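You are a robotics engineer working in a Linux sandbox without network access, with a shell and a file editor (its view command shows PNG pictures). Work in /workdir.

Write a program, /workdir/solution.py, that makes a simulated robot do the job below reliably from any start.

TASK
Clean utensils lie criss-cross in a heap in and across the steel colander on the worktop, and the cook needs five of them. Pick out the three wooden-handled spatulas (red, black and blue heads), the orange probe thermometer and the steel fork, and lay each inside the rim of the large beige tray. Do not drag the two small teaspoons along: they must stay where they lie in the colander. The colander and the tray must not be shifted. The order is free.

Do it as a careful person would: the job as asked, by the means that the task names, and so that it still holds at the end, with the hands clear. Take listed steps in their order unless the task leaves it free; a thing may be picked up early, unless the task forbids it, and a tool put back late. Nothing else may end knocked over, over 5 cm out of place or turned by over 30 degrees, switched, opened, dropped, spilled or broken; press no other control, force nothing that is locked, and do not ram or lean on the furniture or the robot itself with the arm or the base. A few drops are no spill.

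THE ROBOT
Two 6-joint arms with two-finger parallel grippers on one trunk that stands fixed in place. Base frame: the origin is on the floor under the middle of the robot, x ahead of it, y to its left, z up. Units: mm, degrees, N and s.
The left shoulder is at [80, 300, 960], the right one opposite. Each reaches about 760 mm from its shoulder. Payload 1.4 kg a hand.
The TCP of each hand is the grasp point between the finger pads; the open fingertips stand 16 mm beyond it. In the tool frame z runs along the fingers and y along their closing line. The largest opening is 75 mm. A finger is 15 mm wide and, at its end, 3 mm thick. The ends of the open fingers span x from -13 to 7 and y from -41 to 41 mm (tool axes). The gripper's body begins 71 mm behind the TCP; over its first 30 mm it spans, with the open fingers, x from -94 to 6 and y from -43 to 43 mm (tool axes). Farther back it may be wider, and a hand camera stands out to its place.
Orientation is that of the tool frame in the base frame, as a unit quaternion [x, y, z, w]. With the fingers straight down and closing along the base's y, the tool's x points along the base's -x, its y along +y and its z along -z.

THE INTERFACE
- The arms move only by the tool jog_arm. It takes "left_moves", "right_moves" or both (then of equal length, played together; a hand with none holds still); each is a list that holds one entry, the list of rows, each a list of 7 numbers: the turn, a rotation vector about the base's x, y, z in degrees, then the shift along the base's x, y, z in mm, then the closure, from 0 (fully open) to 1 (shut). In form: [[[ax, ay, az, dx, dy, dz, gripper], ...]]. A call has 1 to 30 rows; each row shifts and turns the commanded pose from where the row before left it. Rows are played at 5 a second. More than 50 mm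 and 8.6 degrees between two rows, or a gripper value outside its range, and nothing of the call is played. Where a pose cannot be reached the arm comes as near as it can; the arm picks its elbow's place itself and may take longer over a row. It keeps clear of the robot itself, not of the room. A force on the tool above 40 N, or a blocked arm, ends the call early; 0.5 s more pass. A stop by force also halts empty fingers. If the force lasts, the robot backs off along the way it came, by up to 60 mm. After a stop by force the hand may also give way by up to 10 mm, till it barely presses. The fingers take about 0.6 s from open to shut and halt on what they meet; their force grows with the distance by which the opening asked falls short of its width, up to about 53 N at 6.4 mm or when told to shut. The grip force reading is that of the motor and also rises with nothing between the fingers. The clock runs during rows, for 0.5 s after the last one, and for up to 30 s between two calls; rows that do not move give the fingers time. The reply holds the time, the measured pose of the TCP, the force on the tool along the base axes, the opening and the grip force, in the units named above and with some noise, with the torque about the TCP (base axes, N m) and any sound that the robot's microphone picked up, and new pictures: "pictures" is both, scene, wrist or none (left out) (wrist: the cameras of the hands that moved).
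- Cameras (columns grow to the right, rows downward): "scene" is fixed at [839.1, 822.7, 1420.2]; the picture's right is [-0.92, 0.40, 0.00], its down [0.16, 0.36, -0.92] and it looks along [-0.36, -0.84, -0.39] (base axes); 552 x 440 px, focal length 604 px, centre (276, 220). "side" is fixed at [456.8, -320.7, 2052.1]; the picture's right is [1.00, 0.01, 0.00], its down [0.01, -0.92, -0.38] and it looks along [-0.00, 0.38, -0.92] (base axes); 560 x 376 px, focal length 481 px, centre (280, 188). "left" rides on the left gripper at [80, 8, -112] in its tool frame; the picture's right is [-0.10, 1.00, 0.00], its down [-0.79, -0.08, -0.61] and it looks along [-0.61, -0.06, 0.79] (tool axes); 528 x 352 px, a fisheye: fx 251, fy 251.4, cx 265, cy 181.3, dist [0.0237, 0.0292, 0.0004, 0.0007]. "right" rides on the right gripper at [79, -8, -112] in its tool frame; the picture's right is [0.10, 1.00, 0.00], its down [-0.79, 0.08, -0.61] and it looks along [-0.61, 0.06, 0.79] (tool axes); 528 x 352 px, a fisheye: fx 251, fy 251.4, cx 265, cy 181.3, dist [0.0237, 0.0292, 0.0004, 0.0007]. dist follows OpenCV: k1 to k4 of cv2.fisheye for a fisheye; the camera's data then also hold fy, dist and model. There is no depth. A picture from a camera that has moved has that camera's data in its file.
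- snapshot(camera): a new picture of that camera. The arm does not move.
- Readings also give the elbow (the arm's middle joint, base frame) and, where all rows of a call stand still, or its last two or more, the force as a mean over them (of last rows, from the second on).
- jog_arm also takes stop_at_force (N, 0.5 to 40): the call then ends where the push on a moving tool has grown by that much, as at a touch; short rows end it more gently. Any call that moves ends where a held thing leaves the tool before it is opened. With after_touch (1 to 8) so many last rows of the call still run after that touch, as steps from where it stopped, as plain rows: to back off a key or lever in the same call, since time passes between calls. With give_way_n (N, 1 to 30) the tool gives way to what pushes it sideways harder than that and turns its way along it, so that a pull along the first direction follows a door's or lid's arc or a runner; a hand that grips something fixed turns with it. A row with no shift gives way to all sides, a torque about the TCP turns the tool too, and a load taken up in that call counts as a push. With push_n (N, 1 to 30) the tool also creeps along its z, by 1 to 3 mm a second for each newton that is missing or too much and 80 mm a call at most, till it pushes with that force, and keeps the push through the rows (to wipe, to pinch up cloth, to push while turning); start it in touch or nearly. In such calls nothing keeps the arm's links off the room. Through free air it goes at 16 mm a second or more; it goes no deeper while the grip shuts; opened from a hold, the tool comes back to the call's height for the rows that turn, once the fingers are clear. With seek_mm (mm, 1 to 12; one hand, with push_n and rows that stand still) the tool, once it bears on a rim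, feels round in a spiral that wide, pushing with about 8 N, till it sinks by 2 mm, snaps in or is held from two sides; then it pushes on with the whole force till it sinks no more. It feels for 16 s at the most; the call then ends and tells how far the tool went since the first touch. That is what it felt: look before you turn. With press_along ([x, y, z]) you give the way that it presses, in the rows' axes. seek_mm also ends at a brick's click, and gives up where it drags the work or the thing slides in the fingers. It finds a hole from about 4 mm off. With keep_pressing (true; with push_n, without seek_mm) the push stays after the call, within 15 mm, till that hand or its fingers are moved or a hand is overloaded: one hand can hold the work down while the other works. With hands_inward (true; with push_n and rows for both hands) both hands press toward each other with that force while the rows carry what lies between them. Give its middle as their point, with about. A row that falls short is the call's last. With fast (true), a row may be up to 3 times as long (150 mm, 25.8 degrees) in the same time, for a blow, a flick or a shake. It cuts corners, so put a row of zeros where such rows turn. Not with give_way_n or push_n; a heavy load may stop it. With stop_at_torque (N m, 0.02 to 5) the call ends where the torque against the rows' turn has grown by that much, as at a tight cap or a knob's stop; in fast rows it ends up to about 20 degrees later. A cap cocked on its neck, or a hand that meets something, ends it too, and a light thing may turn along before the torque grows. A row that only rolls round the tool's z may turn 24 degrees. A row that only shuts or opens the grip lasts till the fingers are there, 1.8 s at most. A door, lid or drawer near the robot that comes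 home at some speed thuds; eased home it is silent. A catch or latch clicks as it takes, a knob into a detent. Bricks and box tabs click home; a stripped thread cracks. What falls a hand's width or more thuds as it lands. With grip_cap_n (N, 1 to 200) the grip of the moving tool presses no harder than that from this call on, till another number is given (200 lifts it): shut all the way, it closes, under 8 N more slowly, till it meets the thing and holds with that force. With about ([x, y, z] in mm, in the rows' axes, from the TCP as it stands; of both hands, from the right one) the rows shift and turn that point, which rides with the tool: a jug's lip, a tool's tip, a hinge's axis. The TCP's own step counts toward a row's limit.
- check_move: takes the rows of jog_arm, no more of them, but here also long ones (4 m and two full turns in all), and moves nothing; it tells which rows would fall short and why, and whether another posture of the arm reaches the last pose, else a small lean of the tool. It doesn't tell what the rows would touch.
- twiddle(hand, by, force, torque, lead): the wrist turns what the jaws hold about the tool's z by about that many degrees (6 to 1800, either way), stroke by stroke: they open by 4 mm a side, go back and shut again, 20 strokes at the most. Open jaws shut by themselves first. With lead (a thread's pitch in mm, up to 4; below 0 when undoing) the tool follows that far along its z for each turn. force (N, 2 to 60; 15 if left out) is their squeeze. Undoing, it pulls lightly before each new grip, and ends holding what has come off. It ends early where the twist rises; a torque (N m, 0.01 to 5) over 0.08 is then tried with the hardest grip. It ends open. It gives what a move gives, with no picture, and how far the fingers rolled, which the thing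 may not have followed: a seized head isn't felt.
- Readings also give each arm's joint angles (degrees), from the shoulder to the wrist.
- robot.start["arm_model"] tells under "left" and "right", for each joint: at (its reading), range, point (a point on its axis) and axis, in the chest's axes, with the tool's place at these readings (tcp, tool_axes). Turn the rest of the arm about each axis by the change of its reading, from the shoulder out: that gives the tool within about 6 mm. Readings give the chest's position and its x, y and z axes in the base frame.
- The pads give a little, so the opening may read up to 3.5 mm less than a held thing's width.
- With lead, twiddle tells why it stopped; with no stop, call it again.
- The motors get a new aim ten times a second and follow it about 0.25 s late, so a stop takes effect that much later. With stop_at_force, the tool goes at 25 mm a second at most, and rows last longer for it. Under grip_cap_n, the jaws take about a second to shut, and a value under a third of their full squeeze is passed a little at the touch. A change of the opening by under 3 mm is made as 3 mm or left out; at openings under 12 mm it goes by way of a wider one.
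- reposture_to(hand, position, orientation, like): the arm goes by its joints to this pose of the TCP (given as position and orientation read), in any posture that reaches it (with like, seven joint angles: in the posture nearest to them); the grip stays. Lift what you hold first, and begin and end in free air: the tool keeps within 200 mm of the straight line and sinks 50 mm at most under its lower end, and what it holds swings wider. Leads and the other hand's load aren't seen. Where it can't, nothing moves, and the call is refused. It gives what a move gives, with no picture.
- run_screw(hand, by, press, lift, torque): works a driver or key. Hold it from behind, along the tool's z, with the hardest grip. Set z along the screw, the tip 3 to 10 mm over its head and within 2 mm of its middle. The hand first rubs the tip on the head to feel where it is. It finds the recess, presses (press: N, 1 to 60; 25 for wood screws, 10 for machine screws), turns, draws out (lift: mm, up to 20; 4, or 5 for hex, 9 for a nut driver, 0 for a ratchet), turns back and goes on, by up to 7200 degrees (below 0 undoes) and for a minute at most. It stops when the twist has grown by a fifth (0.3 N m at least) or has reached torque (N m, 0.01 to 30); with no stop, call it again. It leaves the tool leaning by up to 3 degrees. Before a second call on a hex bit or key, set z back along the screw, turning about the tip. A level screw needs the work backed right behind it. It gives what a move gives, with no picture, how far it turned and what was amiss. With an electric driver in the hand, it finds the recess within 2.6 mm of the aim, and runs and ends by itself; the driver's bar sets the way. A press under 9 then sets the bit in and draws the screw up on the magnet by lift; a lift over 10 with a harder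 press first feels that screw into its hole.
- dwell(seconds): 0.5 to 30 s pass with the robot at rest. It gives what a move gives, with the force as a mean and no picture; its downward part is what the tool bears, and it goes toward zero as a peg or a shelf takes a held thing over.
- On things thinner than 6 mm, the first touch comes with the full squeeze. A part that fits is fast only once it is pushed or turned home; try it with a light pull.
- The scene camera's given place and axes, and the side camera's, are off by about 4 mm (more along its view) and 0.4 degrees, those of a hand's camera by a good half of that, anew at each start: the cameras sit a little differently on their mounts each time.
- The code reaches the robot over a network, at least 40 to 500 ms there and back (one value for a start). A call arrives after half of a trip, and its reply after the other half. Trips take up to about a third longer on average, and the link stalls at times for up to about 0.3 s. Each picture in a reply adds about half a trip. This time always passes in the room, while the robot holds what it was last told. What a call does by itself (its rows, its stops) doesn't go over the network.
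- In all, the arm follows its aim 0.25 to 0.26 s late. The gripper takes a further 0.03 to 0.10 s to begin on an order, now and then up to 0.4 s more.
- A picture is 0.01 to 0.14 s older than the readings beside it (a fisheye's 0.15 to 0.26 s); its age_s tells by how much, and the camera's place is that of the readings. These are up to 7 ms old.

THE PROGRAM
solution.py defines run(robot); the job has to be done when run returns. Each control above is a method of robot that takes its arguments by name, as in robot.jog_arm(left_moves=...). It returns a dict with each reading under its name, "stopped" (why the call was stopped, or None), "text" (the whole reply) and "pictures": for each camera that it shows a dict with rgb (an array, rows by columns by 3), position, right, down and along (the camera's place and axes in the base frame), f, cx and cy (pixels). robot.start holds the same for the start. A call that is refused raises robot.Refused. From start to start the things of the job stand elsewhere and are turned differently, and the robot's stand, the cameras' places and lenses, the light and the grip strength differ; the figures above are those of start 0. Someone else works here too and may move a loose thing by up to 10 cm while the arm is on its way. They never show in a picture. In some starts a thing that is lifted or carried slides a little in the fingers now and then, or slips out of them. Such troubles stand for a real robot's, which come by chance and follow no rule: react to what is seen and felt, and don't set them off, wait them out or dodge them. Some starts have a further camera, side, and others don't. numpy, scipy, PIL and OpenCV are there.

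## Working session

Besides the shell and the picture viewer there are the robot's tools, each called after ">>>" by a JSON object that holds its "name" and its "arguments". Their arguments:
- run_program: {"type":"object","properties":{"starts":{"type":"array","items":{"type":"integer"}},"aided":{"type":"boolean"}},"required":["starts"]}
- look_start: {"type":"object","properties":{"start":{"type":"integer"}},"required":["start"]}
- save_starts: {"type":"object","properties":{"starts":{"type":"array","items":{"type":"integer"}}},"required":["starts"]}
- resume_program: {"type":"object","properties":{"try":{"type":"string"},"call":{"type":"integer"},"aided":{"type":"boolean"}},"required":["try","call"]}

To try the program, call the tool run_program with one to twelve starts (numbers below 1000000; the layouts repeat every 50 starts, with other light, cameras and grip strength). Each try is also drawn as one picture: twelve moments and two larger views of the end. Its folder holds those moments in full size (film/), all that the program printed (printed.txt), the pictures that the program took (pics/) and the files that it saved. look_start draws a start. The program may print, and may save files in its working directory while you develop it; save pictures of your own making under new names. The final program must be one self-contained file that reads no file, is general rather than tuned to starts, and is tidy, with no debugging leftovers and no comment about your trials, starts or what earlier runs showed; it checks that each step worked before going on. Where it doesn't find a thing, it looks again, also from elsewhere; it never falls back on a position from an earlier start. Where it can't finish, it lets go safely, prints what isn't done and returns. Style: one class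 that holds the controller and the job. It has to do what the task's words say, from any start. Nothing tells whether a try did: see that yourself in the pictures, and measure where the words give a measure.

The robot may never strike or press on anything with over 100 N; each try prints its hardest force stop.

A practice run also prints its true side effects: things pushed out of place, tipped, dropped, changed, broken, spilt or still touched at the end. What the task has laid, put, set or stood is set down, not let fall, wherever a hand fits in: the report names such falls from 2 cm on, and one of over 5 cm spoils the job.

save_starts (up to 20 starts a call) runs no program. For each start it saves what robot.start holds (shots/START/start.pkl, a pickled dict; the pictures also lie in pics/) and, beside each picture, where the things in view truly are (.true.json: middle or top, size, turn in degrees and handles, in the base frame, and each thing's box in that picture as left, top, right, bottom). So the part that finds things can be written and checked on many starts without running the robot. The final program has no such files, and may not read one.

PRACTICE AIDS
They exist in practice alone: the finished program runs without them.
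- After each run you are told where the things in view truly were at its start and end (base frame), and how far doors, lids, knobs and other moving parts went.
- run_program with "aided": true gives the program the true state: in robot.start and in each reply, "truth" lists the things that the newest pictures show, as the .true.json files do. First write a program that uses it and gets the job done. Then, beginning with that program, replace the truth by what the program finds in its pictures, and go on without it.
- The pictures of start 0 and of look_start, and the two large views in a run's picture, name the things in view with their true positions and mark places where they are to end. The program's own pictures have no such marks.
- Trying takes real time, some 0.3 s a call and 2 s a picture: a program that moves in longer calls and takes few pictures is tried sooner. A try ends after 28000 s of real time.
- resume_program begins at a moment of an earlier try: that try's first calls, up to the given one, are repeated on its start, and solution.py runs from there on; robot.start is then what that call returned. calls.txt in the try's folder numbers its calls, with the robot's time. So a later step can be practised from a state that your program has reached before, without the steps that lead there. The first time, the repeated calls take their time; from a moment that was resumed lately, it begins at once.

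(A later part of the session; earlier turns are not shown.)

```bash
cd /workdir/dev; ls; wc -l src/*.py; cat p4.py; cat ed.py; cat mk.py; cat final.py
```

```text
an1.py
an2.py
an3.py
an4.py
an5.py
an6.py
an7.py
an8.py
base.py
brief.py
built.py
cal1.py
cal2.py
cal3.py
cal4.py
cal_004_start0.pkl
cal_005_start102.pkl
cal_005_start12.pkl
cal_005_start205.pkl
devtail.py
e1.py
e1_tail.py
e2_tail.py
e3_tail.py
e4_tail.py
ed.py
fa.pkl
fb.pkl
fc.pkl
final.py
fit.py
fr.py
fr2.py
grip.py
guard.pkl
kin.py
lib.py
m_scene.png
m_side.png
mk.py
mk.sh
o1.txt
o2.txt
ortho.py
p1.py
p2.py
p3.py
p4.py
probe_tail.py
prof.py
rectf.py
show.py
showf.py
src
src_008
src_012
src_019
src_021
src_025
summ.py
t0.py
t1.py
t2.py
t3.py
t4.py
t40.py
t5.py
t6.py
t7.py
tf.py
tf2.py
tf3.py
tf4.py
tf5.py
tf6.py
tfam.py
tflat.py
tfork.py
tg.py
tho.py
tho2.py
tmem.py
tmv.py
tpl2.py
tplan.py
trk.py
truth.py
tth.py
v.png
v2.png
vv.py
x1.py
x2.py
x3.py
  382 src/a_geo.py
  126 src/ba_vis.py
   31 src/bb_class.py
  344 src/c_see.py
  297 src/d_plan.py
   60 src/e_move.py
  274 src/f_job.py
 1514 total
from ed import *
# far jumps
sub('c',("""        costs = 0.4 * (name in self.pose and np.linalg.norm((poses - self.pose[name])[:, :3, 3], axis=-1) > 130)
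""","""        far = name in self.pose and np.linalg.norm((poses - self.pose[name])[:, :3, 3], axis=-1) > 130
        costs = far * (0.4 if self.target in (None, name) else 10.0)
"""))
# nothing is laid under another thing
sub('d',("""                room = (distance(other, apply(invert(self.pose[other]), lying[..., :3])) - lying[..., 3]).min(-1)
                costs += np.where(room < 3, 100 if other == THERMOMETER else 20, 3 * shortfall(room, 12))
                height = np.where(room < 3, np.maximum(height, 2 * SHAPES[other][0].z1), height)
        return slots @ shift(z=height), costs
""","""                room = (self.footprint_distance(other, lying[..., :3]) - lying[..., 3]).min(-1)
                costs += np.where(room < 3, 100 if other == THERMOMETER else 20, 3 * shortfall(room, 12))
                top = (self.pose[other] - self.pose[TRAY])[2, 3] + SHAPES[other][0].z1
                height = np.where(room < 3, np.maximum(height, max(top, 2 * SHAPES[other][0].z1)), height)
        return slots @ shift(z=height), costs
"""),
("""            if other in self.pose and other != name:
                room = (self.foot""","""            if other != name and other in self.pose and self.by_tray(other):
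                room = (self.foot"""),
("    def grasps(self, hand, name, grip):",'''    def by_tray(self, name):
        """Whether some of a utensil is over the tray."""
        spheres = moved(invert(self.pose[TRAY]) @ self.pose[name], utensil_spheres(name))
        return beyond_outline(SHAPES[TRAY][0], spheres).min() < 0 and spheres[:, 2].min() < 60

    def footprint_distance(self, name, points):
        """Distance of points from a utensil, as seen from above."""
        rise = np.linspace(0, max(self.pose[name][2, 3] - self.pose[TRAY][2, 3], 0) + 10, 6)
        return np.min([distance(name, apply(invert(self.pose[name]), points + [0, 0, z])) for z in rise], 0)

    def grasps(self, hand, name, grip):'''))
def sub(p,*pairs):
    p=p if p.endswith('.py') else __import__('glob').glob('/workdir/dev/src/%s_*.py'%p)[0]
    s=open(p).read()
    for a,b in pairs:
        assert s.count(a)==1,(p,s.count(a),a); s=s.replace(a,b)
    open(p,'w').write(s)
def between(p,a,b,new):
    p=p if p.endswith('.py') else __import__('glob').glob('/workdir/dev/src/%s_*.py'%p)[0]
    s=open(p).read(); i=s.index(a); k=s.index(b,i) if b else len(s)
    open(p,'w').write(s[:i]+new+s[k:])
# mk.py [run digest exp.py]
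from lib import *
import base64
R=''; X='def experiment(j): j.persist(j.step,5); j.persist(j.withdraw,4); print(j.left_over())\n'
if len(sys.argv)>1:
    st,recs=pickle.load(open(glob.glob('/workdir/runs/%s*/log.pkl'%sys.argv[1])[0],'rb')); k=int(sys.argv[2]); r=recs[k]
    S=r.get('post') or dict(errors=recs[k+1]['errors'],pose=r['after'],covariance=r['cov'],held=r['held'] and SimpleNamespace(**r['held']))
    if 'post' not in r and r['held']: S.update(closure={h:float(h==r['held']['hand']) for h in SIDE},target=r['held']['name'])
    S['pictures']={c:{k:v for k,v in p.items() if k!='rgb'} for c,p in st['pictures'].items()}; S['state']={k:v for k,v in st.items() if 'joint' in k}
    R=base64.b64encode(pickle.dumps(S)).decode(); print('resume at call',r['call'])
    if len(sys.argv)>3: X=open(sys.argv[3]).read()
open('/workdir/solution.py','w').write(SRC+'\nRESUME=%r\nEXTRA=False\nNOSIDE=%r\n'%(R,bool(__import__('os').environ.get('NOSIDE')))+X+open('/workdir/dev/devtail.py').read())
from lib import SRC
open('/workdir/solution.py','w').write(SRC.rstrip('\n')+'\n\n\ndef run(robot):\n    UtensilJob(robot).work()\n')
```

```bash
cd /workdir/dev; cat src/a_geo.py src/bb_class.py
```

```text
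"""Moves five utensils from the heap in the colander onto the tray.

The arms' readings are off by centimetres, so one Kalman filter holds the errors of arms and cameras
together with the poses of the things, and every picture corrects it. Grasps, places and paths are
sampled and checked against that picture of the scene. Lengths are in mm, angles in degrees unless
they are part of a twist (shift, then rotation vector in radians); poses are 4 x 4 matrices.
"""
from collections import namedtuple
from functools import cache
from types import SimpleNamespace

import cv2
import numpy as np
from scipy.linalg import block_diag
from scipy.spatial.transform import Rotation

# The arms.
SIDE = {'left': 1.0, 'right': -1.0}
OTHER = {'left': 'right', 'right': 'left'}
ARM_ROOT = {hand: np.array([60.0, 300.0 * side, 960.0]) for hand, side in SIDE.items()}
SHOULDER, UPPER_ARM, FOREARM, FOREARM_BEND, WRIST = 20.0, 264.0, 252.2, np.radians(13.76), 74.0
WRIST_MOTOR, WRIST_TO_TCP = 60.0, np.array([44.0, 0.0, 166.3])
JOINT_LIMITS = np.array([[-148, 173], [-88, 118], [2, 175], [-88, 88], [2, 178], [-118, 118]], float)
EASY_LIMITS = JOINT_LIMITS[:, 0] + [4, 4, 28, 4, 4, 4], JOINT_LIMITS[:, 1] - 4
JOINT_WEIGHTS = np.array([3.0, 2.5, 2.0, 1.3, 1.2, 0.6])
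JOINT_PLAY = np.array([0.15, 0.6, 0.33, 0.2, 0.2, 0.25])
PARKED = np.array([-25.0, -20.0, 65.0, 70.0, 90.0, 0.0])

# The grippers: their gaps, the pads' place in the tool frame, and the caps on their force.
FULL_GAP, EMPTY_GAP, RELEASE = 75.0, 1.2, 7.0
PAD_DEPTH, PAD_EDGE, PAD_HALF, FINGERTIP = 6.0, 5.0, 9.0, 16.0
FIRM, LIGHT = 200, 8

# Ways in and out, the room that is kept on a path, at full stretch and under the fingertips, and how far
# the tips may be sent beyond a top on which they have to bear.
APPROACH, LIFT, HOVER = 45.0, 26.0, 35.0
MARGIN, SPARE_REACH, TIP_GAP, TIP_PRESS = 25.0, 5.0, 2.5, 5.0
HANDOVER_COST = 6.0
ATTEMPTS = 24

# Spread of an arm's errors: joint zeros, sag per N m, tilt and shift of its root, shift of the tool,
# twist of the camera on its mount.
ARM_ERRORS = np.r_[0.6, 0.6, 0.6, 2.3, 2.3, 2.3, 0.04, 0.06, 0.7, 0.7, 0.015, 0.015, 7, 7, 7,
                   1.5, 1.5, 1.5, 1.3, 1.3, 1.3, 0.003, 0.003, 0.003]
FIXED_CAMERA_ERRORS = np.r_[4, 4, 4, 0.006, 0.006, 0.006]
ERRORS = {'left': ARM_ERRORS, 'right': ARM_ERRORS, 'scene': FIXED_CAMERA_ERRORS, 'side': FIXED_CAMERA_ERRORS}
VIEW_ERRORS = np.r_[0.7, 0.7, 0.7, 0.002, 0.002, 0.002]

# The things. Each is made of rounded slabs that lie along its own x axis.
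Slab = namedtuple('Slab', 'kind x0 x1 half z0 z1 corner edge')
HANDLE = Slab('wood', -145, 62, 9, -5, 5, 3, 3.7)
HEAD = Slab(None, 60, 145, 30, -4.6, 2, 13, 2.2)
RED, BLUE, BLACK = 'red spatula', 'blue spatula', 'black spatula'
THERMOMETER, FORK, COLANDER, TRAY = 'thermometer', 'fork', 'colander', 'tray'
SHAPES = {
    RED: (HANDLE, HEAD._replace(kind='red')),
    BLUE: (HANDLE, HEAD._replace(kind='blue')),
    BLACK: (HANDLE, HEAD._replace(kind='black')),
    THERMOMETER: (Slab('orange', -110, -2, 16.3, -8.3, 9, 9, 2.1), Slab('steel', -2, 110, 1.8, -1.8, 1.8, 1, 1.7)),
    FORK: (Slab('steel', -95, 36, 5, -1.7, 1.7, 2, 1), Slab('steel', 36, 96, 12, -1.5, 1.5, 2, 1)),
    COLANDER: (Slab('rim', -119.4, 119.4, 119.4, -3, 3, 119.4, 3), Slab('rim', -113, 113, 113, -3, -3, 113, 0)),
    TRAY: (Slab('rim', -175, 175, 137.5, 23, 25, 31, 1),),
}
UTENSILS = (RED, BLUE, BLACK, THERMOMETER, FORK)
# Stretches of a utensil on which the fingers may close: their slab and width, by how much the hand may
# be rolled round the utensil or skewed against it, and what it costs to use them. A hand that is rolled
# far round the fork's flat handle may turn it onto its edge.
Grip = namedtuple('Grip', 'slab first last width roll skew cost')
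SPATULA_GRIPS = (Grip(0, -132, 45, 18, 54, 0, 0), Grip(1, 80, 125, 60, 18, 0, 2))
GRIPS = {RED: SPATULA_GRIPS, BLUE: SPATULA_GRIPS, BLACK: SPATULA_GRIPS,
         THERMOMETER: (Grip(0, -78, -15, 33, 36, 0, 0), Grip(1, 15, 90, 3.6, 88, 0, 3)),
         FORK: (Grip(0, -70, 28, 10, 18, 12, 0), Grip(1, 30, 70, 24, 24, 12, 1), Grip(0, -70, 28, 10, 37, 12, 9))}
BALANCE = {RED: 10, BLUE: 10, BLACK: 10, THERMOMETER: -45, FORK: 0}
# A planned grasp: the tool's pose in the utensil's frame before and after closing and, for a handover,
# the joint readings at which the other hand offers it.
Grasp = namedtuple('Grasp', 'hand cost entry hold width meeting', defaults=[None])
# The colander's origin is the middle of its rim, the tray's the middle of its floor.
BOWL_RADIUS, BOWL_WALL, BOWL_DEPTH, COLANDER_HEIGHT, COLANDER_REACH = 116.0, 3.5, 100.0, 124.0, 150.0
FORK_SAG, TINE_PITCH = 60.0, 6.7
TRAY_WALL, TRAY_FLOOR, TRAY_LANES = 20.0, 3.0, np.array([-79.0, 0.0, 79.0])
WORKTOP, HEAP_HEIGHT = 910.0, 230.0
WORKSPACE = ((220, -650, WORKTOP), (860, 650, WORKTOP + HEAP_HEIGHT))

# How the things look. A colour is a centre and a spread in log(red / green) and log(green / blue).
COLOURS = {'red': ((1.0, 0.03), 0.22), 'blue': ((-0.55, -0.58), 0.22), 'wood': ((0.25, 0.41), 0.13),
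           'orange': ((0.76, 0.42), 0.18), 'black': ((0.0, 0.0), 0.12)}
# How much each slab of a thing counts in a match.
SHARES = {RED: (0.5, 0.5), BLUE: (0.5, 0.5), BLACK: (0.7, 0.3), THERMOMETER: (0.85, 0.15), FORK: (0.45, 0.3),
          COLANDER: (0.5, 0.5), TRAY: (1.0,)}
# Spots (x, y, z, weight) that speak for or against a pose: the thermometer's display, the tray's floor,
# the fork's tines and the want of lengthwise edges round it.
MARKS = {
    THERMOMETER: ('orange', np.array([(-77, 0, 9, 0.15), (-94, 0, 12, -0.05), (-42, 0, 9, -0.05), (-31, 0, 9, -0.05)])),
    FORK: ('edge', np.array([(x, y, 0, 0.03) for x in (61, 71, 81, 91) for y in (-6, 0, 6)]
                            + [(x, y, 0, -0.035) for x in (-115, -103, 46, 104, 114) for y in (-5, 5)]
                            + [(x, y, 0, -0.03) for x in (-60, -20, 5, 27) for y in (-12, 12)]
                            + [(x, y, 0, -0.03) for x in (62, 88) for y in (-19, 19)])),
    TRAY: ('busy', np.array([(x, y, 0, -0.05) for x in range(-120, 121, 60) for y in (-75, -25, 25, 75)])),
}
# A match's quality is the share of the outline in view that the pictures confirm. Some of it comes by chance.
Match = namedtuple('Match', 'pose score quality shown')
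CHANCE = {RED: 0.25, BLUE: 0.25, BLACK: 0.3, THERMOMETER: 0.25, FORK: 0.3, COLANDER: 0.3, TRAY: 0.3}
CONVINCING = {name: chance + (0.25 if name in UTENSILS else 0.4) for name, chance in CHANCE.items()}
# Patches of colour that are easy to match across views, and their middles.
PATCHES = {RED: ('red', np.r_[103.0, 0, 0]), BLUE: ('blue', np.r_[103.0, 0, 0]),
           THERMOMETER: ('orange', np.r_[-60.0, 0, 0])}
# Spread of the pose of a thing that has just been found, and of one between the pads.
NEW_SPREAD = dict.fromkeys(UTENSILS, np.r_[15, 15, 15, 0.2, 0.15, 0.15])
NEW_SPREAD.update({COLANDER: np.r_[15, 15, 10, 0.015, 0.015, 0.001], TRAY: np.r_[15, 15, 5, 0.003, 0.003, 0.1]})
HELD_SPREAD = np.r_[5, 1.2, 2, 0.1, 0.06, 0.015]


# Poses and twists. All of these work on whole arrays of them.

def unit(v):
    return v / np.maximum(np.linalg.norm(v, axis=-1, keepdims=True), 1e-9)


def frame(position=(0, 0, 0), axes=np.eye(3)):
    position = np.asarray(position, float)
    pose = np.zeros(np.broadcast_shapes(position.shape[:-1], axes.shape[:-2]) + (4, 4))
    pose[..., :3, :3], pose[..., :3, 3], pose[..., 3, 3] = axes, position, 1
    return pose


def shift(x=0.0, y=0.0, z=0.0):
    return frame(np.stack(np.broadcast_arrays(x, y, z), -1))


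def rotation(vector):
    return Rotation.from_rotvec(np.reshape(vector, (-1, 3))).as_matrix().reshape(np.shape(vector) + (3,))


def turn(axis, degrees):
    return frame(axes=rotation(np.radians(degrees)[..., None] * np.eye(3)['xyz'.index(axis)]))


def invert(pose):
    back = np.swapaxes(pose[..., :3, :3], -1, -2)
    return frame(-(back @ pose[..., :3, 3:])[..., 0], back)


def apply(pose, points):
    return points @ np.swapaxes(pose[..., :3, :3], -1, -2) + pose[..., None, :3, 3]


def nudge(pose, twist):
    """Shifts a pose and turns it about its own origin, in the base's axes."""
    return frame(pose[..., :3, 3] + twist[..., :3], rotation(twist[..., 3:]) @ pose[..., :3, :3])


def twist_between(start, end):
    turned = end[..., :3, :3] @ np.swapaxes(start[..., :3, :3], -1, -2)
    vector = Rotation.from_matrix(turned.reshape(-1, 3, 3)).as_rotvec().reshape(turned.shape[:-1])
    return np.concatenate([end[..., :3, 3] - start[..., :3, 3], vector], -1)


def displacement(twist):
    return frame(twist[..., :3], rotation(twist[..., 3:]))


def picture_pose(picture):
    left, _, right = np.linalg.svd(np.stack([picture['right'], picture['down'], picture['along']], -1))
    return frame(picture['position'], left @ right)


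def grid(*values):
    return [axis.ravel() for axis in np.meshgrid(*values, indexing='ij')]


# Kinematics.

def arm_plane(heading):
    cos, sin = np.cos(heading), np.sin(heading)
    return np.stack([cos, sin, 0 * cos], -1), np.stack([-sin, cos, 0 * cos], -1)


def pitched(outward, angle):
    return np.cos(angle)[..., None] * outward - np.sin(angle)[..., None] * np.array([0, 0, 1.0])


def forward(hand, joints):
    """Pose of the TCP, and the middles of spheres that line the arm."""
    side, q = SIDE[hand], np.moveaxis(np.radians(joints), -1, 0)
    outward, across = arm_plane(-side * q[0])
    pitch = q[1] + q[2] + q[3] - np.pi / 2
    along, normal = pitched(outward, pitch), pitched(outward, pitch + np.pi / 2)
    shoulder = ARM_ROOT[hand] + SHOULDER * outward
    elbow = shoulder + UPPER_ARM * pitched(outward, q[1] - np.pi / 2)
    wrist = elbow + FOREARM * pitched(outward, pitch - q[3] - FOREARM_BEND)
    knuckle = wrist + WRIST * along
    z = np.sin(q[4])[..., None] * along - side * np.cos(q[4])[..., None] * across
    x = np.cos(q[5])[..., None] * normal - side * np.sin(q[5])[..., None] * np.cross(z, normal)
    axes = np.stack([x, np.cross(z, x), z], -1)
    motor = knuckle - WRIST_MOTOR * normal
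    middles = [*np.linspace(shoulder, elbow, 5)[2:4], *np.linspace(elbow, wrist, 5), (wrist + knuckle) / 2, knuckle,
               motor, motor - 50 * along]
    return frame(knuckle + axes @ WRIST_TO_TCP, axes), np.stack(middles, -2)


def inverse(hand, pose):
    """Joint angles for a pose of the TCP, and the reach to spare in mm."""
    side, x, z = SIDE[hand], pose[..., :3, 0], pose[..., :3, 2]
    knuckle = pose[..., :3, 3] - pose[..., :3, :3] @ WRIST_TO_TCP - ARM_ROOT[hand]
    heading = np.arctan2(knuckle[..., 1], knuckle[..., 0])
    outward, across = arm_plane(heading)
    pitch = np.arctan2(-z[..., 2], (z * outward).sum(-1))
    out = (knuckle * outward).sum(-1) - SHOULDER - WRIST * np.cos(pitch)
    up = knuckle[..., 2] + WRIST * np.sin(pitch)
    span, rise = np.hypot(out, up), np.arctan2(up, out)
    at_shoulder = np.arccos(np.clip((UPPER_ARM**2 + span**2 - FOREARM**2) / (2 * UPPER_ARM * span), -1, 1))
    at_wrist = np.arccos(np.clip((FOREARM**2 + span**2 - UPPER_ARM**2) / (2 * FOREARM * span), -1, 1))
    normal = pitched(outward, pitch + np.pi / 2)
    joints = [-side * heading,
              np.pi / 2 - rise - at_shoulder,
              at_shoulder + at_wrist + FOREARM_BEND,
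              pitch + rise - at_wrist - FOREARM_BEND,
              np.arccos(np.clip(-side * (z * across).sum(-1), -1, 1)),
              -side * np.arctan2((x * np.cross(z, normal)).sum(-1), (x * normal).sum(-1))]
    return np.degrees(np.stack(joints, -1)), UPPER_ARM + FOREARM - span


def joint_errors(joints, errors):
    """How far the joints truly stand from their readings: their zeros and their sag under gravity."""
    q = np.moveaxis(np.radians(joints), -1, 0)
    wrist = (0.83 + 0.44 * np.sin(q[4])) * np.sin(q[1] + q[2] + q[3])
    elbow = wrist + 4.6 * np.sin(q[1] + q[2] - FOREARM_BEND)
    knuckle = -0.44 * np.cos(q[4]) * np.cos(q[1] + q[2] + q[3])
    sag = np.stack([elbow + 7.5 * np.sin(q[1]), elbow, wrist, knuckle], -1) * errors[..., 6:10]
    return errors[..., :6] + sag @ np.eye(6)[1:5]


def root_error(hand, errors):
    tilt = rotation(errors[..., 10:12] @ np.eye(3)[:2])
    return frame(ARM_ROOT[hand] + errors[..., 12:15], tilt) @ frame(-ARM_ROOT[hand])


def true_forward(hand, joints, errors):
    pose, middles = forward(hand, joints + joint_errors(joints, errors))
    root = root_error(hand, errors)
    return root @ pose @ frame(errors[..., 15:18]), apply(root, middles)


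# Shapes and distances.

def gripper_spheres(gap):
    """Spheres (x, y, z, radius) in the tool frame that line fingers, body and camera."""
    spheres = []
    for z in (14.4, 10, 5, -1, -8, -16, -24, -33, -42, -52, -62):
        radius = np.interp(z, (-61, -43, -25, 14), (11.5, 9, 4, 1.6))
        back = np.interp(z, (-61, -55, -38, -2, 16), (-92, -70, -44, -18, -2))
        for x in np.linspace(back + radius, 5 - radius, 2 + (z < 0) + (z < -50)):
            spheres += [(x, side * (gap / 2 + radius), z, radius) for side in (1, -1)]
    spheres += [(1, y, z, 6) for y in np.linspace(-38, 38, 9) for z in (-76, -84)]
    spheres += [(x, y, -82, 14) for x in (-83, -61, -39, -17) for y in (-33, 33)]
    spheres += [(-44, 0, z, 35) for z in (-110, -150, -185)]
    spheres += [(x, 0, -120, 10) for x in (5, 22, 39, 56)] + [(86, y, -120, 22) for y in (-8, 8)]
    return np.array(spheres)


def utensil_spheres(name, slabs=2):
    spheres = []
    for slab in SHAPES[name][:slabs]:
        radius = (slab.z1 - slab.z0) / 2
        along = np.linspace(slab.x0 + radius, slab.x1 - radius, 2 + int((slab.x1 - slab.x0) / 16))
        across = np.linspace(radius - slab.half, slab.half - radius, 1 + int(np.ceil((slab.half - radius) / 15)))
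        spheres += [(x, y, slab.z0 + radius, radius) for x in along for y in across]
    return np.array(spheres)


def moved(pose, spheres):
    centres = apply(pose, spheres[..., :3])
    return np.concatenate([centres, np.broadcast_to(spheres[..., 3:], centres.shape[:-1] + (1,))], -1)


def beyond_outline(slab, points):
    """Signed distance from a slab's outline, seen along its z axis."""
    x = np.abs(points[..., 0] - (slab.x0 + slab.x1) / 2) - (slab.x1 - slab.x0) / 2 + slab.corner
    y = np.abs(points[..., 1]) - slab.half + slab.corner
    return np.hypot(np.maximum(x, 0), np.maximum(y, 0)) + np.minimum(np.maximum(x, y), 0) - slab.corner


def box_distance(sideways, upward):
    return np.hypot(np.maximum(sideways, 0), np.maximum(upward, 0)) + np.minimum(np.maximum(sideways, upward), 0)


def slab_distance(slab, points):
    return box_distance(beyond_outline(slab, points), np.maximum(points[..., 2] - slab.z1, slab.z0 - points[..., 2]))


def distance(name, points):
    """Distance from a thing's surface of points that are given in its own frame."""
    z = points[..., 2]
    if name == COLANDER:
        radius = np.hypot(points[..., 0], points[..., 1])
        wall = np.hypot(np.hypot(radius, np.minimum(z, 0)) - BOWL_RADIUS, np.maximum(z, 0)) - BOWL_WALL
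        bottom = box_distance(radius - 65, z + BOWL_DEPTH)
        ears = box_distance(np.maximum(BOWL_RADIUS - radius, radius - COLANDER_REACH), np.abs(z + 2) - 4)
        return np.minimum(wall, np.minimum(bottom, ears))
    if name == TRAY:
        rim = SHAPES[TRAY][0]
        return box_distance(np.abs(beyond_outline(rim, points) + 7) - 7, z - rim.z1)
    return np.min([slab_distance(slab, points) for slab in SHAPES[name]], 0)


def sphere_gap(these, those):
    """Smallest gap between each set of spheres and its counterpart."""
    a, b = these[..., :3], those[..., :3]
    squares = (a * a).sum(-1)[..., None] + (b * b).sum(-1)[..., None, :] - 2 * a @ np.swapaxes(b, -1, -2)
    return (np.sqrt(np.maximum(squares, 0)) - these[..., 3:] - those[..., None, :, 3]).min((-1, -2))


def depth_below(pose, spheres):
    """How far spheres reach below z = 0 at this pose."""
    return (spheres[:, 3] - pose[..., 2, :3] @ spheres[:, :3].T).max(-1) - pose[..., 2, 3]


def separation(one, other):
    """How far apart two poses of a utensil are, at its worse end."""
    ends = np.array([(-120.0, 0, 0), (120, 0, 0)])
    return np.linalg.norm(apply(one, ends) - apply(other, ends), axis=-1).max(-1)


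# Holds and their costs.

def shortfall(value, wanted):
    return np.maximum(1 - value / wanted, 0) ** 2


def softmin(costs, scale):
    weights = np.exp((costs.min() - costs) / scale)
    return weights / weights.sum()


def hold_pose(along, roll, skew, lean, depth, flip):
    """Pose of the tool in the frame of the utensil that it holds."""
    return shift(along) @ turn('z', flip + skew) @ turn('x', roll) @ turn('y', 180 - lean) @ shift(z=-depth)


def hold_costs(name, grip, along, roll, skew, lean, depth, flip):
    """How insecure holds are: off balance, askew, barely on the pads or touching the utensil's other part."""
    slab, other = SHAPES[name][grip.slab], SHAPES[name][1 - grip.slab]
    holds = hold_pose(along, roll, 0, lean, depth, flip)
    x, y = grid(np.linspace(slab.x0, slab.x1, 60), (-slab.half, slab.half))
    edges = apply(invert(holds), np.c_[x, y, 0 * x])
    overlap = np.minimum(PAD_HALF - np.abs(edges[..., 0] + PAD_HALF - PAD_EDGE), FINGERTIP - edges[..., 2])
    overlap = overlap.reshape(-1, 60, 2).max(1).min(1)
    fingers = moved(holds, gripper_spheres(grip.width))
    free = (slab_distance(other, fingers[..., :3]) - fingers[..., 3]).min(-1)
    slant = np.degrees(np.arctan2(np.abs(np.tan(np.radians(skew))), np.abs(np.cos(np.radians(lean)))))
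    rolled = roll / grip.roll
    return (grip.cost + ((along - BALANCE[name]) / 100) ** 2 + 2 * rolled**2 + 14 * rolled**8
            + (slant / 12) ** 2 + (lean / 60) ** 2 + ((depth - 5) / 5) ** 2 + 20 * shortfall(overlap, 8)
            + 10 * shortfall(free, 4) * (other.half > slab.half) + 100 * ((overlap < 3) | (slant > 28)))


def roll_of(holds):
    """By how much a hand is rolled round the utensil that it holds, from -90 to 90."""
    return (np.degrees(np.arctan2(holds[..., 2, 1], holds[..., 1, 1])) + 90) % 180 - 90


def pinch(hold):
    """The frame in which the pads pinch a utensil, in its own: x runs along it, y from pad to pad."""
    return shift((hold @ shift(z=PAD_DEPTH))[0, 3]) @ turn('x', roll_of(hold))


def pivoted(degrees):
    """The change of a hold when the utensil turns between the pads."""
    return shift(z=PAD_DEPTH) @ turn('y', degrees) @ shift(z=-PAD_DEPTH)


def backed_off(pose, length):
    """The tool drawn back and up, in the plane between its fingers."""
    return pose @ frame(length * unit(unit(pose[..., 2, :3] * [1, 0, 1]) - [0, 0, 1]))


def opening(width):
    return min(width + 20, FULL_GAP)


def release_gap(width):
    return min(max(width + RELEASE, 14), FULL_GAP)


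class UtensilJob:
    """Controller and job. A step that does not work raises RuntimeError and is tried afresh."""

    def __init__(self, robot):
        self.robot, self.state = robot, robot.start
        self.rng = np.random.default_rng(0)
        pictures = robot.start['pictures']
        self.fixed = [camera for camera in ('scene', 'side') if camera in pictures]
        self.mounts = {hand: invert(forward(hand, self.joints(hand))[0]) @ picture_pose(pictures[hand])
                       for hand in SIDE}
        self.errors = {camera: 0 * spread for camera, spread in ERRORS.items()}
        self.pose, self.held = {}, None
        self.closure = dict.fromkeys(SIDE, 0.0)
        self.lead, self.unreached = {hand: np.zeros(6) for hand in SIDE}, {}
        self.failures, self.dropped = dict.fromkeys(UTENSILS, 0), {}
        self.spot = self.target = None
        spreads = {**ERRORS, **NEW_SPREAD}
        ends = np.cumsum([len(spread) for spread in spreads.values()])
        self.block = {name: np.arange(end - len(spreads[name]), end) for name, end in zip(spreads, ends)}
        self.covariance = np.diag(np.concatenate(list(spreads.values())) ** 2)

    def joints(self, hand):
        return np.delete(np.array(self.state[hand + '_joint angles'], float), 2)

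    def holds(self, hand):
        return self.held is not None and self.held.hand == hand

    def gap(self, hand):
        return self.state[hand + '_finger_gap']
```

```bash
cd /workdir/dev; cat src/d_plan.py
```

```text
    # Planning.

    def tool(self, hand, joints=None):
        """True pose of the TCP at these joint readings, or at the present ones."""
        return true_forward(hand, self.joints(hand) if joints is None else joints, self.errors[hand])[0]

    def readings_for(self, hand, poses):
        """Joint readings that truly bring the TCP to these poses, and the reach to spare."""
        errors = self.errors[hand]
        joints, reach = inverse(hand, invert(root_error(hand, errors)) @ poses @ frame(-errors[15:18]))
        return joints - joint_errors(joints - errors[:6], errors), reach

    def solve(self, hand, poses):
        """Joint readings for these poses, and their slack, below 0 if out of reach. Setbacks call for more of it."""
        joints, reach = self.readings_for(hand, poses)
        free = np.minimum(joints - JOINT_LIMITS[:, 0], JOINT_LIMITS[:, 1] - joints).min(-1)
        return joints, np.minimum(free - 2, reach / 2 - 1.5) - self.failures.get(self.target, 0) % 3

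    def eased(self, hand, poses):
        """These poses, with the fingers tipped outward by the few degrees that a stretched arm may need."""
        joints, reach = self.readings_for(hand, poses)
        across = arm_plane(-SIDE[hand] * np.radians(joints[..., 0]))[1]
        tip = np.clip(SPARE_REACH - reach, 0, 25)[..., None] / (WRIST + WRIST_TO_TCP[2])
        return nudge(poses, np.concatenate([0 * across, -tip * across], -1))

    def arm_spheres(self, hand, joints, gap, load=None, errors=None):
        pose, middles = true_forward(hand, joints, self.errors[hand] if errors is None else errors)
        spheres = gripper_spheres(gap) if load is None else np.vstack([gripper_spheres(gap), load])
        arm = np.concatenate([middles, np.full(middles.shape[:-1] + (1,), 46.0)], -1)
        return np.concatenate([moved(pose, spheres), arm], -2).astype(np.float32)

    def arms_gap(self, hand, joints, others):
        """Gap between the arms as the robot reckons it from its readings. It halts them where this is small."""
        these = self.arm_spheres(hand, joints, 30, errors=0 * ARM_ERRORS)
        those = self.arm_spheres(OTHER[hand], others, 30, errors=0 * ARM_ERRORS)
        thick = these[..., 3].reshape(-1, these.shape[-2])[0] > 8
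        return sphere_gap(these[..., thick, :], those[..., thick, :])

    def clearance(self, spheres, skip=(), ground=np.inf):
        """Smallest gap between each set of spheres and the scene, whose ground is no higher than given."""
        points = spheres[..., :3]
        if TRAY not in self.pose or COLANDER not in self.pose:
            return (points[..., 2] - spheres[..., 3] - np.where(points[..., 0] > 230, WORKTOP + HEAP_HEIGHT, 0)).min(-1)
        local = {name: apply(invert(pose).astype(np.float32), points) for name, pose in self.pose.items()
                 if name not in skip}
        floor, stand = self.pose[TRAY][2, 3], self.pose[COLANDER][2, 3] - COLANDER_HEIGHT
        by_colander = np.hypot(local[COLANDER][..., 0], local[COLANDER][..., 1]) < 2 * COLANDER_REACH
        level = np.where(by_colander, max(stand, floor + 5), floor + 5)
        over_tray = beyond_outline(SHAPES[TRAY][0], local[TRAY]) < 0
        gaps = np.maximum(np.where(over_tray, local[TRAY][..., 2], points[..., 2] - level), points[..., 2] - ground)
        for name in local:
            gaps = np.minimum(gaps, distance(name, local[name]))
        return (gaps - spheres[..., 3]).min(-1)

    def lowest(self, name):
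        spheres = moved(self.pose[name], utensil_spheres(name))
        return (spheres[:, 2] - spheres[:, 3]).min()

    def grasps(self, hand, name, grip):
        """Ways to take a utensil where it lies: the tool's pose in its frame before and after closing, and the cost.

        One that has come to lie on the worktop is taken with the very fingertips, which may touch the top."""
        ground, found = self.lowest(name) - TIP_PRESS, np.zeros((0, 8))
        low = np.array([grip.first, -grip.roll, -grip.skew, -30, -1])
        high = np.array([grip.last, grip.roll, grip.skew, 90, 13 if ground < self.pose[TRAY][2, 3] + 15 else 9])
        tries = np.c_[self.rng.uniform(low, high, (15000, 5)), self.rng.choice((0, 180), 15000)]
        for spread in (0.08, 0.05, 0.03, 0.02, 0.01, 0):
            tries = tries[self.solve(hand, self.pose[name] @ hold_pose(*tries.T))[1] > 0][:700]
            if len(tries):
                poses = self.pose[name] @ hold_pose(*tries.T)
                stages = [backed_off(poses, APPROACH / 3), backed_off(poses, APPROACH), shift(z=LIFT) @ poses]
                joints, slack = self.solve(hand, np.concatenate([poses[None], self.eased(hand, np.stack(stages))]))
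                room = self.clearance(self.arm_spheres(hand, joints[:3], opening(grip.width)), ground=ground).min(0)
                costs = hold_costs(name, grip, *tries.T) + 12 * shortfall(room, 9) + 2 * shortfall(slack[0], 8)
                found = np.vstack([found, np.c_[tries, costs + 100 * (slack.min(0) < 0), room]])
            if not len(found):
                break
            tries = found[self.rng.choice(np.argsort(found[:, 6])[:30], 900), :6]
            tries[:, :5] = np.clip(self.rng.normal(tries[:, :5], spread * (high - low)), low, high)
        found = found[(found[:, 6] < 100) & (found[:, 7] > 0)]
        found = found[np.argsort(found[:, 6] + 5 * self.rng.random(len(found)))[:300]]
        along, roll, skew, lean, depth, flip, costs, _ = found.T
        return hold_pose(along, roll, skew, lean, depth, flip), hold_pose(along, roll, 0, lean, depth, flip), costs

    def slots(self, name):
        """Level poses on the tray's floor for a utensil, with their costs. Spatulas keep to three lanes."""
        spheres, long = utensil_spheres(name), name not in (THERMOMETER, FORK)
        headings = np.add.outer((0, 180), np.arange(-12, 13, 3)) if long else np.arange(0, 360, 10)
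        x, y, heading = grid(np.arange(-84, 85, 14), np.arange(-100, 101, 4), headings)
        slots = shift(x, y) @ turn('z', heading)
        inside = -(beyond_outline(SHAPES[TRAY][0], apply(slots, spheres[:, :3])) + spheres[:, 3]).max(-1) - TRAY_WALL
        able = inside > 2
        slots, inside, y = self.pose[TRAY] @ slots[able], inside[able], y[able]
        askew = np.abs(np.sin(np.radians(heading[able])))
        costs = 4 * shortfall(inside, 10) + 2 * askew
        if long:
            away = unit((self.pose[TRAY] - self.pose[COLANDER])[:3, 3] * [1, 1, 0])
            costs += (80 - (slots - self.pose[TRAY])[:, :3, 3] @ away) / 50
            costs += np.minimum((np.abs(y[:, None] - TRAY_LANES).min(-1) / 5) ** 2 + (askew / 0.05) ** 2, 10)
            costs += 4 * ((np.abs(y) < 40) & (slots[:, 0, 0] < 0))
        lying = moved(slots @ shift(z=-SHAPES[name][0].z0), utensil_spheres(name, 1 if name == THERMOMETER else 2))
        height = np.zeros(len(slots))
        for other in UTENSILS:
            if other in self.pose and other != name:
                room = (distance(other, apply(invert(self.pose[other]), lying[..., :3])) - lying[..., 3]).min(-1)
                costs += np.where(room < 3, 100 if other == THERMOMETER else 20, 3 * shortfall(room, 12))
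                height = np.where(room < 3, np.maximum(height, 2 * SHAPES[other][0].z1), height)
        return slots @ shift(z=height), costs

    def rests(self, name, width, holds):
        """Ways to set a utensil on a floor from these holds: the hold's index, the tool's pose over the floor, costs.

        The hand may come down steeper or flatter than it holds the utensil, which then pivots between the
        pads once its lower tip has met the floor; the hand first comes in off its last place by the swing."""
        index, bank, pivot = grid(np.arange(len(holds)), np.arange(-28, 29, 7), np.arange(-40, 41, 8))
        holds = holds[index]
        roll = bank - roll_of(holds)
        poses = turn('x', roll) @ holds @ pivoted(pivot)
        fingers, load = gripper_spheres(release_gap(width)), utensil_spheres(name)
        height = np.maximum(TIP_GAP + depth_below(poses, fingers), depth_below(turn('x', roll), load))
        fall = height + SHAPES[name][0].z0
        crooked = (roll_of(holds) + 45) % 90 - 45
        costs = ((bank / 22) ** 2 + np.minimum((roll / 20) ** 2, 8)
                 + np.abs(pivot) / 16 + (pivot != 0) * (1 + (crooked / 15) ** 2)
                 + np.minimum((np.maximum(fall - 11, 0) / 2.5) ** 2, fall / 2))
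        tips = np.array([(SHAPES[name][0].x0, 0, 0), (SHAPES[name][1].x1, 0, 0)])
        swings = apply(invert(holds @ pivoted(pivot)), tips) - apply(invert(holds), tips)
        lower = (swings @ poses[:, 2, :3, None])[..., 0].argmax(-1)
        return SimpleNamespace(index=index, poses=shift(z=height) @ poses, costs=costs, pivots=pivot,
                               tips=tips[lower], swings=swings[np.arange(len(lower)), lower])

    def placement(self, hand, name, width, holds, prices):
        """The cheapest way to lay a utensil in the tray from one of these holds, each of which has its price."""
        rests, (slots, slot_costs) = self.rests(name, width, holds), self.slots(name)
        costs = rests.costs + prices[rests.index]
        rest = self.rng.choice(len(costs), 100000, p=softmin(costs, 2.5))
        slot = self.rng.choice(len(slots), len(rest), p=softmin(slot_costs, 3.0))
        rest, slot = np.divmod(np.unique(rest * len(slots) + slot), len(slots))
        poses = slots[slot] @ rests.poses[rest]
        hovers = shift(z=HOVER) @ poses @ frame(rests.swings[rest])
        joints, slack = self.solve(hand, np.stack([poses, hovers, backed_off(poses, APPROACH)]))
        slack = slack.min(0)
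        totals = costs[rest] + slot_costs[slot] + 2 * shortfall(slack, 7)
        if self.held:
            totals += np.linalg.norm((joints[1] - self.joints(hand)) * JOINT_WEIGHTS, axis=-1).clip(0, 100) / 40
        order = np.argsort(np.where(slack > 0, totals, np.inf))[:min((slack > 0).sum(), 8000)]
        best = None
        for batch in (order[k:k + 400] for k in range(0, len(order), 400)):
            if best and totals[batch[0]] >= best.cost:
                break
            spheres = self.arm_spheres(hand, joints[:2, batch], release_gap(width))
            spheres[..., 2] += 6 * (spheres[..., 3] < 3.5)  # Only the fingertips may come close to the floor.
            room = self.clearance(spheres, skip=[name]).min(0)
            final = np.where(room > 3, totals[batch] + 10 * shortfall(room, 8), np.inf)
            if final.min() < (best.cost if best else np.inf):
                k = batch[final.argmin()]
                best = SimpleNamespace(cost=final.min(), index=rests.index[rest[k]], pose=poses[k], hover=hovers[k],
                                       pivot=rests.pivots[rest[k]], tip=rests.tips[rest[k]], slot=slots[slot[k]])
        return best

    def plan_pick(self, name):
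        """The cheapest grasp, counting what it takes to lay the utensil down from it or to hand it over."""
        plans = []
        for hand in SIDE:
            for grip in GRIPS[name]:
                entries, holds, costs = self.grasps(hand, name, grip)
                if len(costs) and costs.min() < min([plan.cost for plan in plans], default=np.inf):
                    direct = self.placement(hand, name, grip.width, holds, costs)
                    cost, k = (direct.cost, direct.index) if direct else (100 + costs.min(), costs.argmin())
                    for j in np.r_[costs.argmin(), self.rng.choice(len(costs), 4)]:
                        if costs[j] + HANDOVER_COST < min([cost] + [plan.cost for plan in plans]):
                            swap = self.plan_handover(hand, name, holds[j], grip.width)
                            if swap and costs[j] + swap.cost < cost:
                                cost, k = costs[j] + swap.cost, j
                                break
                    plans.append(Grasp(hand, cost, entries[k], holds[k], grip.width))
        return min(plans, key=lambda plan: plan.cost, default=None)

    def plan_handover(self, giver, name, held, width):
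        """Where the hands can meet, and how the other one takes the utensil, to lay it down or else to give it back."""
        plans = []
        for grip in GRIPS[name]:
            if not plans or plans[0].cost > HANDOVER_COST + grip.cost + 2:
                plans += filter(None, [self.plan_meeting(giver, name, held, width, grip)])
        return min(plans, key=lambda plan: plan.cost, default=None)

    def meetings(self, count):
        """Poses in the air for a utensil that changes hands, and their costs. The best are level and over the tray."""
        tray = self.pose[TRAY][:3, 3]
        offset, tilt = self.rng.normal(0, (90, 130, 45), (count, 3)), self.rng.normal(0, 20, (2, count))
        places = np.clip(tray + [-30, 0, 180], (440, -170, 0), (600, 170, np.inf)) + offset
        poses = frame(places) @ turn('z', self.rng.uniform(0, 360, count)) @ turn('y', tilt[0]) @ turn('x', tilt[1])
        overhang = np.maximum(tray[0] - 110 - places[:, 0], 0)
        return poses, ((offset / (150, 200, 150)) ** 2).sum(-1) + ((tilt / 40) ** 2).sum(0) + (overhang / 45) ** 2

    def plan_meeting(self, giver, name, held, width, grip):
        """The cheapest handover in which the other hand takes this stretch of the utensil."""
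        taker, stations = OTHER[giver], np.linspace(grip.first, grip.last, 9)
        along, roll, lean, flip = grid(stations, (-20, 0, 20), np.arange(-20, 71, 10), (0, 180))
        holds = hold_pose(along, roll, 0, lean, PAD_DEPTH - 1, flip)
        fingers, open_hand = moved(held, gripper_spheres(width + 16)), gripper_spheres(opening(grip.width))
        apart = np.min([sphere_gap(moved(backed_off(holds, way), open_hand), fingers) for way in (0, APPROACH)], 0)
        insecure = hold_costs(name, grip, along, roll, 0, lean, PAD_DEPTH - 1, flip) + 4 * shortfall(apart, 50)
        appeal = insecure + ((lean - 33) / 15) ** 2 + 100 * (apart < 10)
        if appeal.min() > 50:
            return None
        meetings, costs = self.meetings(60000)
        index = self.rng.choice(len(holds), len(meetings), p=softmin(appeal, 2.0))
        (giving, spare), (taking, slack) = (
            self.solve(hand, np.stack([poses, backed_off(poses, APPROACH)]))
            for hand, poses in ((giver, meetings @ held), (taker, meetings @ holds[index])))
        slack = np.minimum(spare, slack).min(0)
        costs += insecure[index] + 6 * shortfall(slack, 12)
        k = np.argsort(np.where(slack > 3, costs, np.inf))[:min((slack > 3).sum(), 1000)]
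        if not len(k):
            return None
        one = self.arm_spheres(giver, giving[0, k], width + 16, moved(invert(held), utensil_spheres(name)))
        two = self.arm_spheres(taker, taking[1, k], opening(grip.width))
        room = np.minimum(self.clearance(one, skip=[name]), self.clearance(two, skip=[name]))
        gaps = np.min([self.arms_gap(giver, giving[i, k], taking[j, k]) for i, j in ((0, 0), (0, 1), (1, 0))], 0)
        costs[k] += 6 * shortfall(gaps, 50)
        k = k[(room > 30) & (sphere_gap(one, two) > 8) & (gaps > 12)]
        k = k[np.argsort(costs[k])]
        k = k[np.unique(index[k], return_index=True)[1]]
        if not len(k):
            return None
        place = self.placement(taker, name, grip.width, holds[index[k]], costs[k])
        cost, k = (place.cost, k[place.index]) if place else (costs[k].min() + 2 * HANDOVER_COST, k[costs[k].argmin()])
        return Grasp(taker, cost + HANDOVER_COST - 2, holds[index[k]], holds[index[k]], grip.width, giving[0, k])

    def room(self, hand, joints):
        """Clearance of an arm and its load at these joint readings, also from the other arm."""
        load = moved(invert(self.held.hold), utensil_spheres(self.held.name)) if self.holds(hand) else None
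        spheres = self.arm_spheres(hand, joints, self.gap(hand), load)
        room = self.clearance(spheres, skip=[self.held.name] if self.holds(hand) else ())
        other = self.arm_spheres(OTHER[hand], self.joints(OTHER[hand]), self.gap(OTHER[hand]))
        room = np.minimum(room, sphere_gap(spheres, other[other[:, 3] > 8]))
        return np.minimum(room, self.arms_gap(hand, joints, self.joints(OTHER[hand])))

    def route(self, hand, goal):
        """Joint readings at the corners of a clear way to the goal."""
        ends = np.stack([self.joints(hand), goal])
        first, last = self.room(hand, ends)
        blend = np.maximum(1 - np.abs(np.linspace(0, 3, 31)[:, None] - np.arange(4)), 0)
        paths = np.linspace(*ends, 4)[None]
        for spread in (20, 20, 12, 12, 6, 6, 0):
            joints = blend @ paths
            steps = np.diff(joints, axis=1, prepend=joints[:, :1]) * JOINT_WEIGHTS * 3
            way = np.cumsum(np.linalg.norm(steps, axis=-1), -1)
            need = np.minimum(MARGIN, np.minimum(first + 0.2 * way, last + 0.2 * (way[:, -1:] - way)))
            room = self.room(hand, joints)
            lack = np.maximum(need - room, 0)
            order = np.argsort(way[:, -1] / 30 + lack.sum(-1) + 3 * lack.max(-1))
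            if lack[order[0]].max() < 2 and (len(paths) == 1 or spread < 20) or not spread:
                break
            paths = paths[np.r_[order[0], self.rng.choice(order[:6], 59)]]
            bends = self.rng.normal(0, spread, (59, 2, 6)) * self.rng.random((59, 1, 1))
            bends += self.rng.normal(0, spread / 2, (59, 1, 6))
            paths[1:, 1:3] = np.clip(paths[1:, 1:3] + bends / JOINT_WEIGHTS, *EASY_LIMITS)
        if room[order[0]].min() < min(first - 2, last - 2, 8):
            raise RuntimeError('no clear way for the %s arm' % hand)
        return paths[order[0], 1:]

    def vantage(self, hand, target, reach, before=()):
        """Joint readings at which the hand's camera looks down on a point, from another side than before."""
        low, high = JOINT_LIMITS[:, 0] + [70, 40, 28, 5, 10, 5], JOINT_LIMITS[:, 1] - [90, 20, 30, 5, 10, 5]
        tries = self.rng.uniform(low, high, (40000, 6))
        for spread in (8, 4, 0):
            cameras = self.tool(hand, tries) @ self.mounts[hand]
            sight, local = target - cameras[:, :3, 3], apply(invert(cameras), target[None])[:, 0]
            across, down = np.degrees(np.arctan2(local[:, :2], local[:, 2:])).T
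            costs = ((across / 15) ** 2 + ((down + 22) / 6) ** 2 + 12 * (1 + unit(sight)[:, 2])
                     + (np.log(np.linalg.norm(sight, axis=-1) / reach) / 0.2) ** 2
                     + np.linalg.norm((tries - self.joints(hand)) * JOINT_WEIGHTS, axis=-1) / 150)
            for view in before:
                costs += 4 * np.exp(((unit(sight) @ unit(target - view.pose[:3, 3])) - 1) / 0.08)
            best = np.argsort(costs)[:400]
            ahead_of_trunk = forward(hand, tries[best])[0][:, 0, 3]
            costs = (costs[best] + np.maximum(MARGIN + 10 - self.room(hand, tries[best]), 0)
                     + np.maximum(220 - ahead_of_trunk, 0))
            best = tries[best[np.argsort(costs)[:20]]]
            tries = np.clip(self.rng.normal(best, spread / JOINT_WEIGHTS, (200, 20, 6)).reshape(-1, 6), low, high)
        return best[0]

    def refuge(self):
        """Joint readings at which the held utensil comes as near as it can to the tray's floor."""
        hand, tries = self.held.hand, self.rng.uniform(*EASY_LIMITS, (60000, 6))
        for spread in (16, 12, 12, 8, 8, 6, 4, 3, 2, 1, 0):
            poses = invert(self.pose[TRAY]) @ self.tool(hand, tries) @ invert(self.held.hold)
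            ends = apply(poses, np.array([(-100.0, 0, 0), (100, 0, 0)]))
            costs = np.maximum(np.linalg.norm(ends[..., :2].mean(-2), axis=-1), 40) + 2 * np.abs(ends[..., 2]).max(-1)
            best = np.argsort(costs)[:500]
            costs = costs[best] + 8 * np.maximum(4 - self.room(hand, tries[best]), 0)
            best = tries[best[np.argsort(costs)[:20]]]
            tries = np.vstack([best, *self.rng.normal(best, spread / JOINT_WEIGHTS, (24, 20, 6))]).clip(*EASY_LIMITS)
        return best[0]
```

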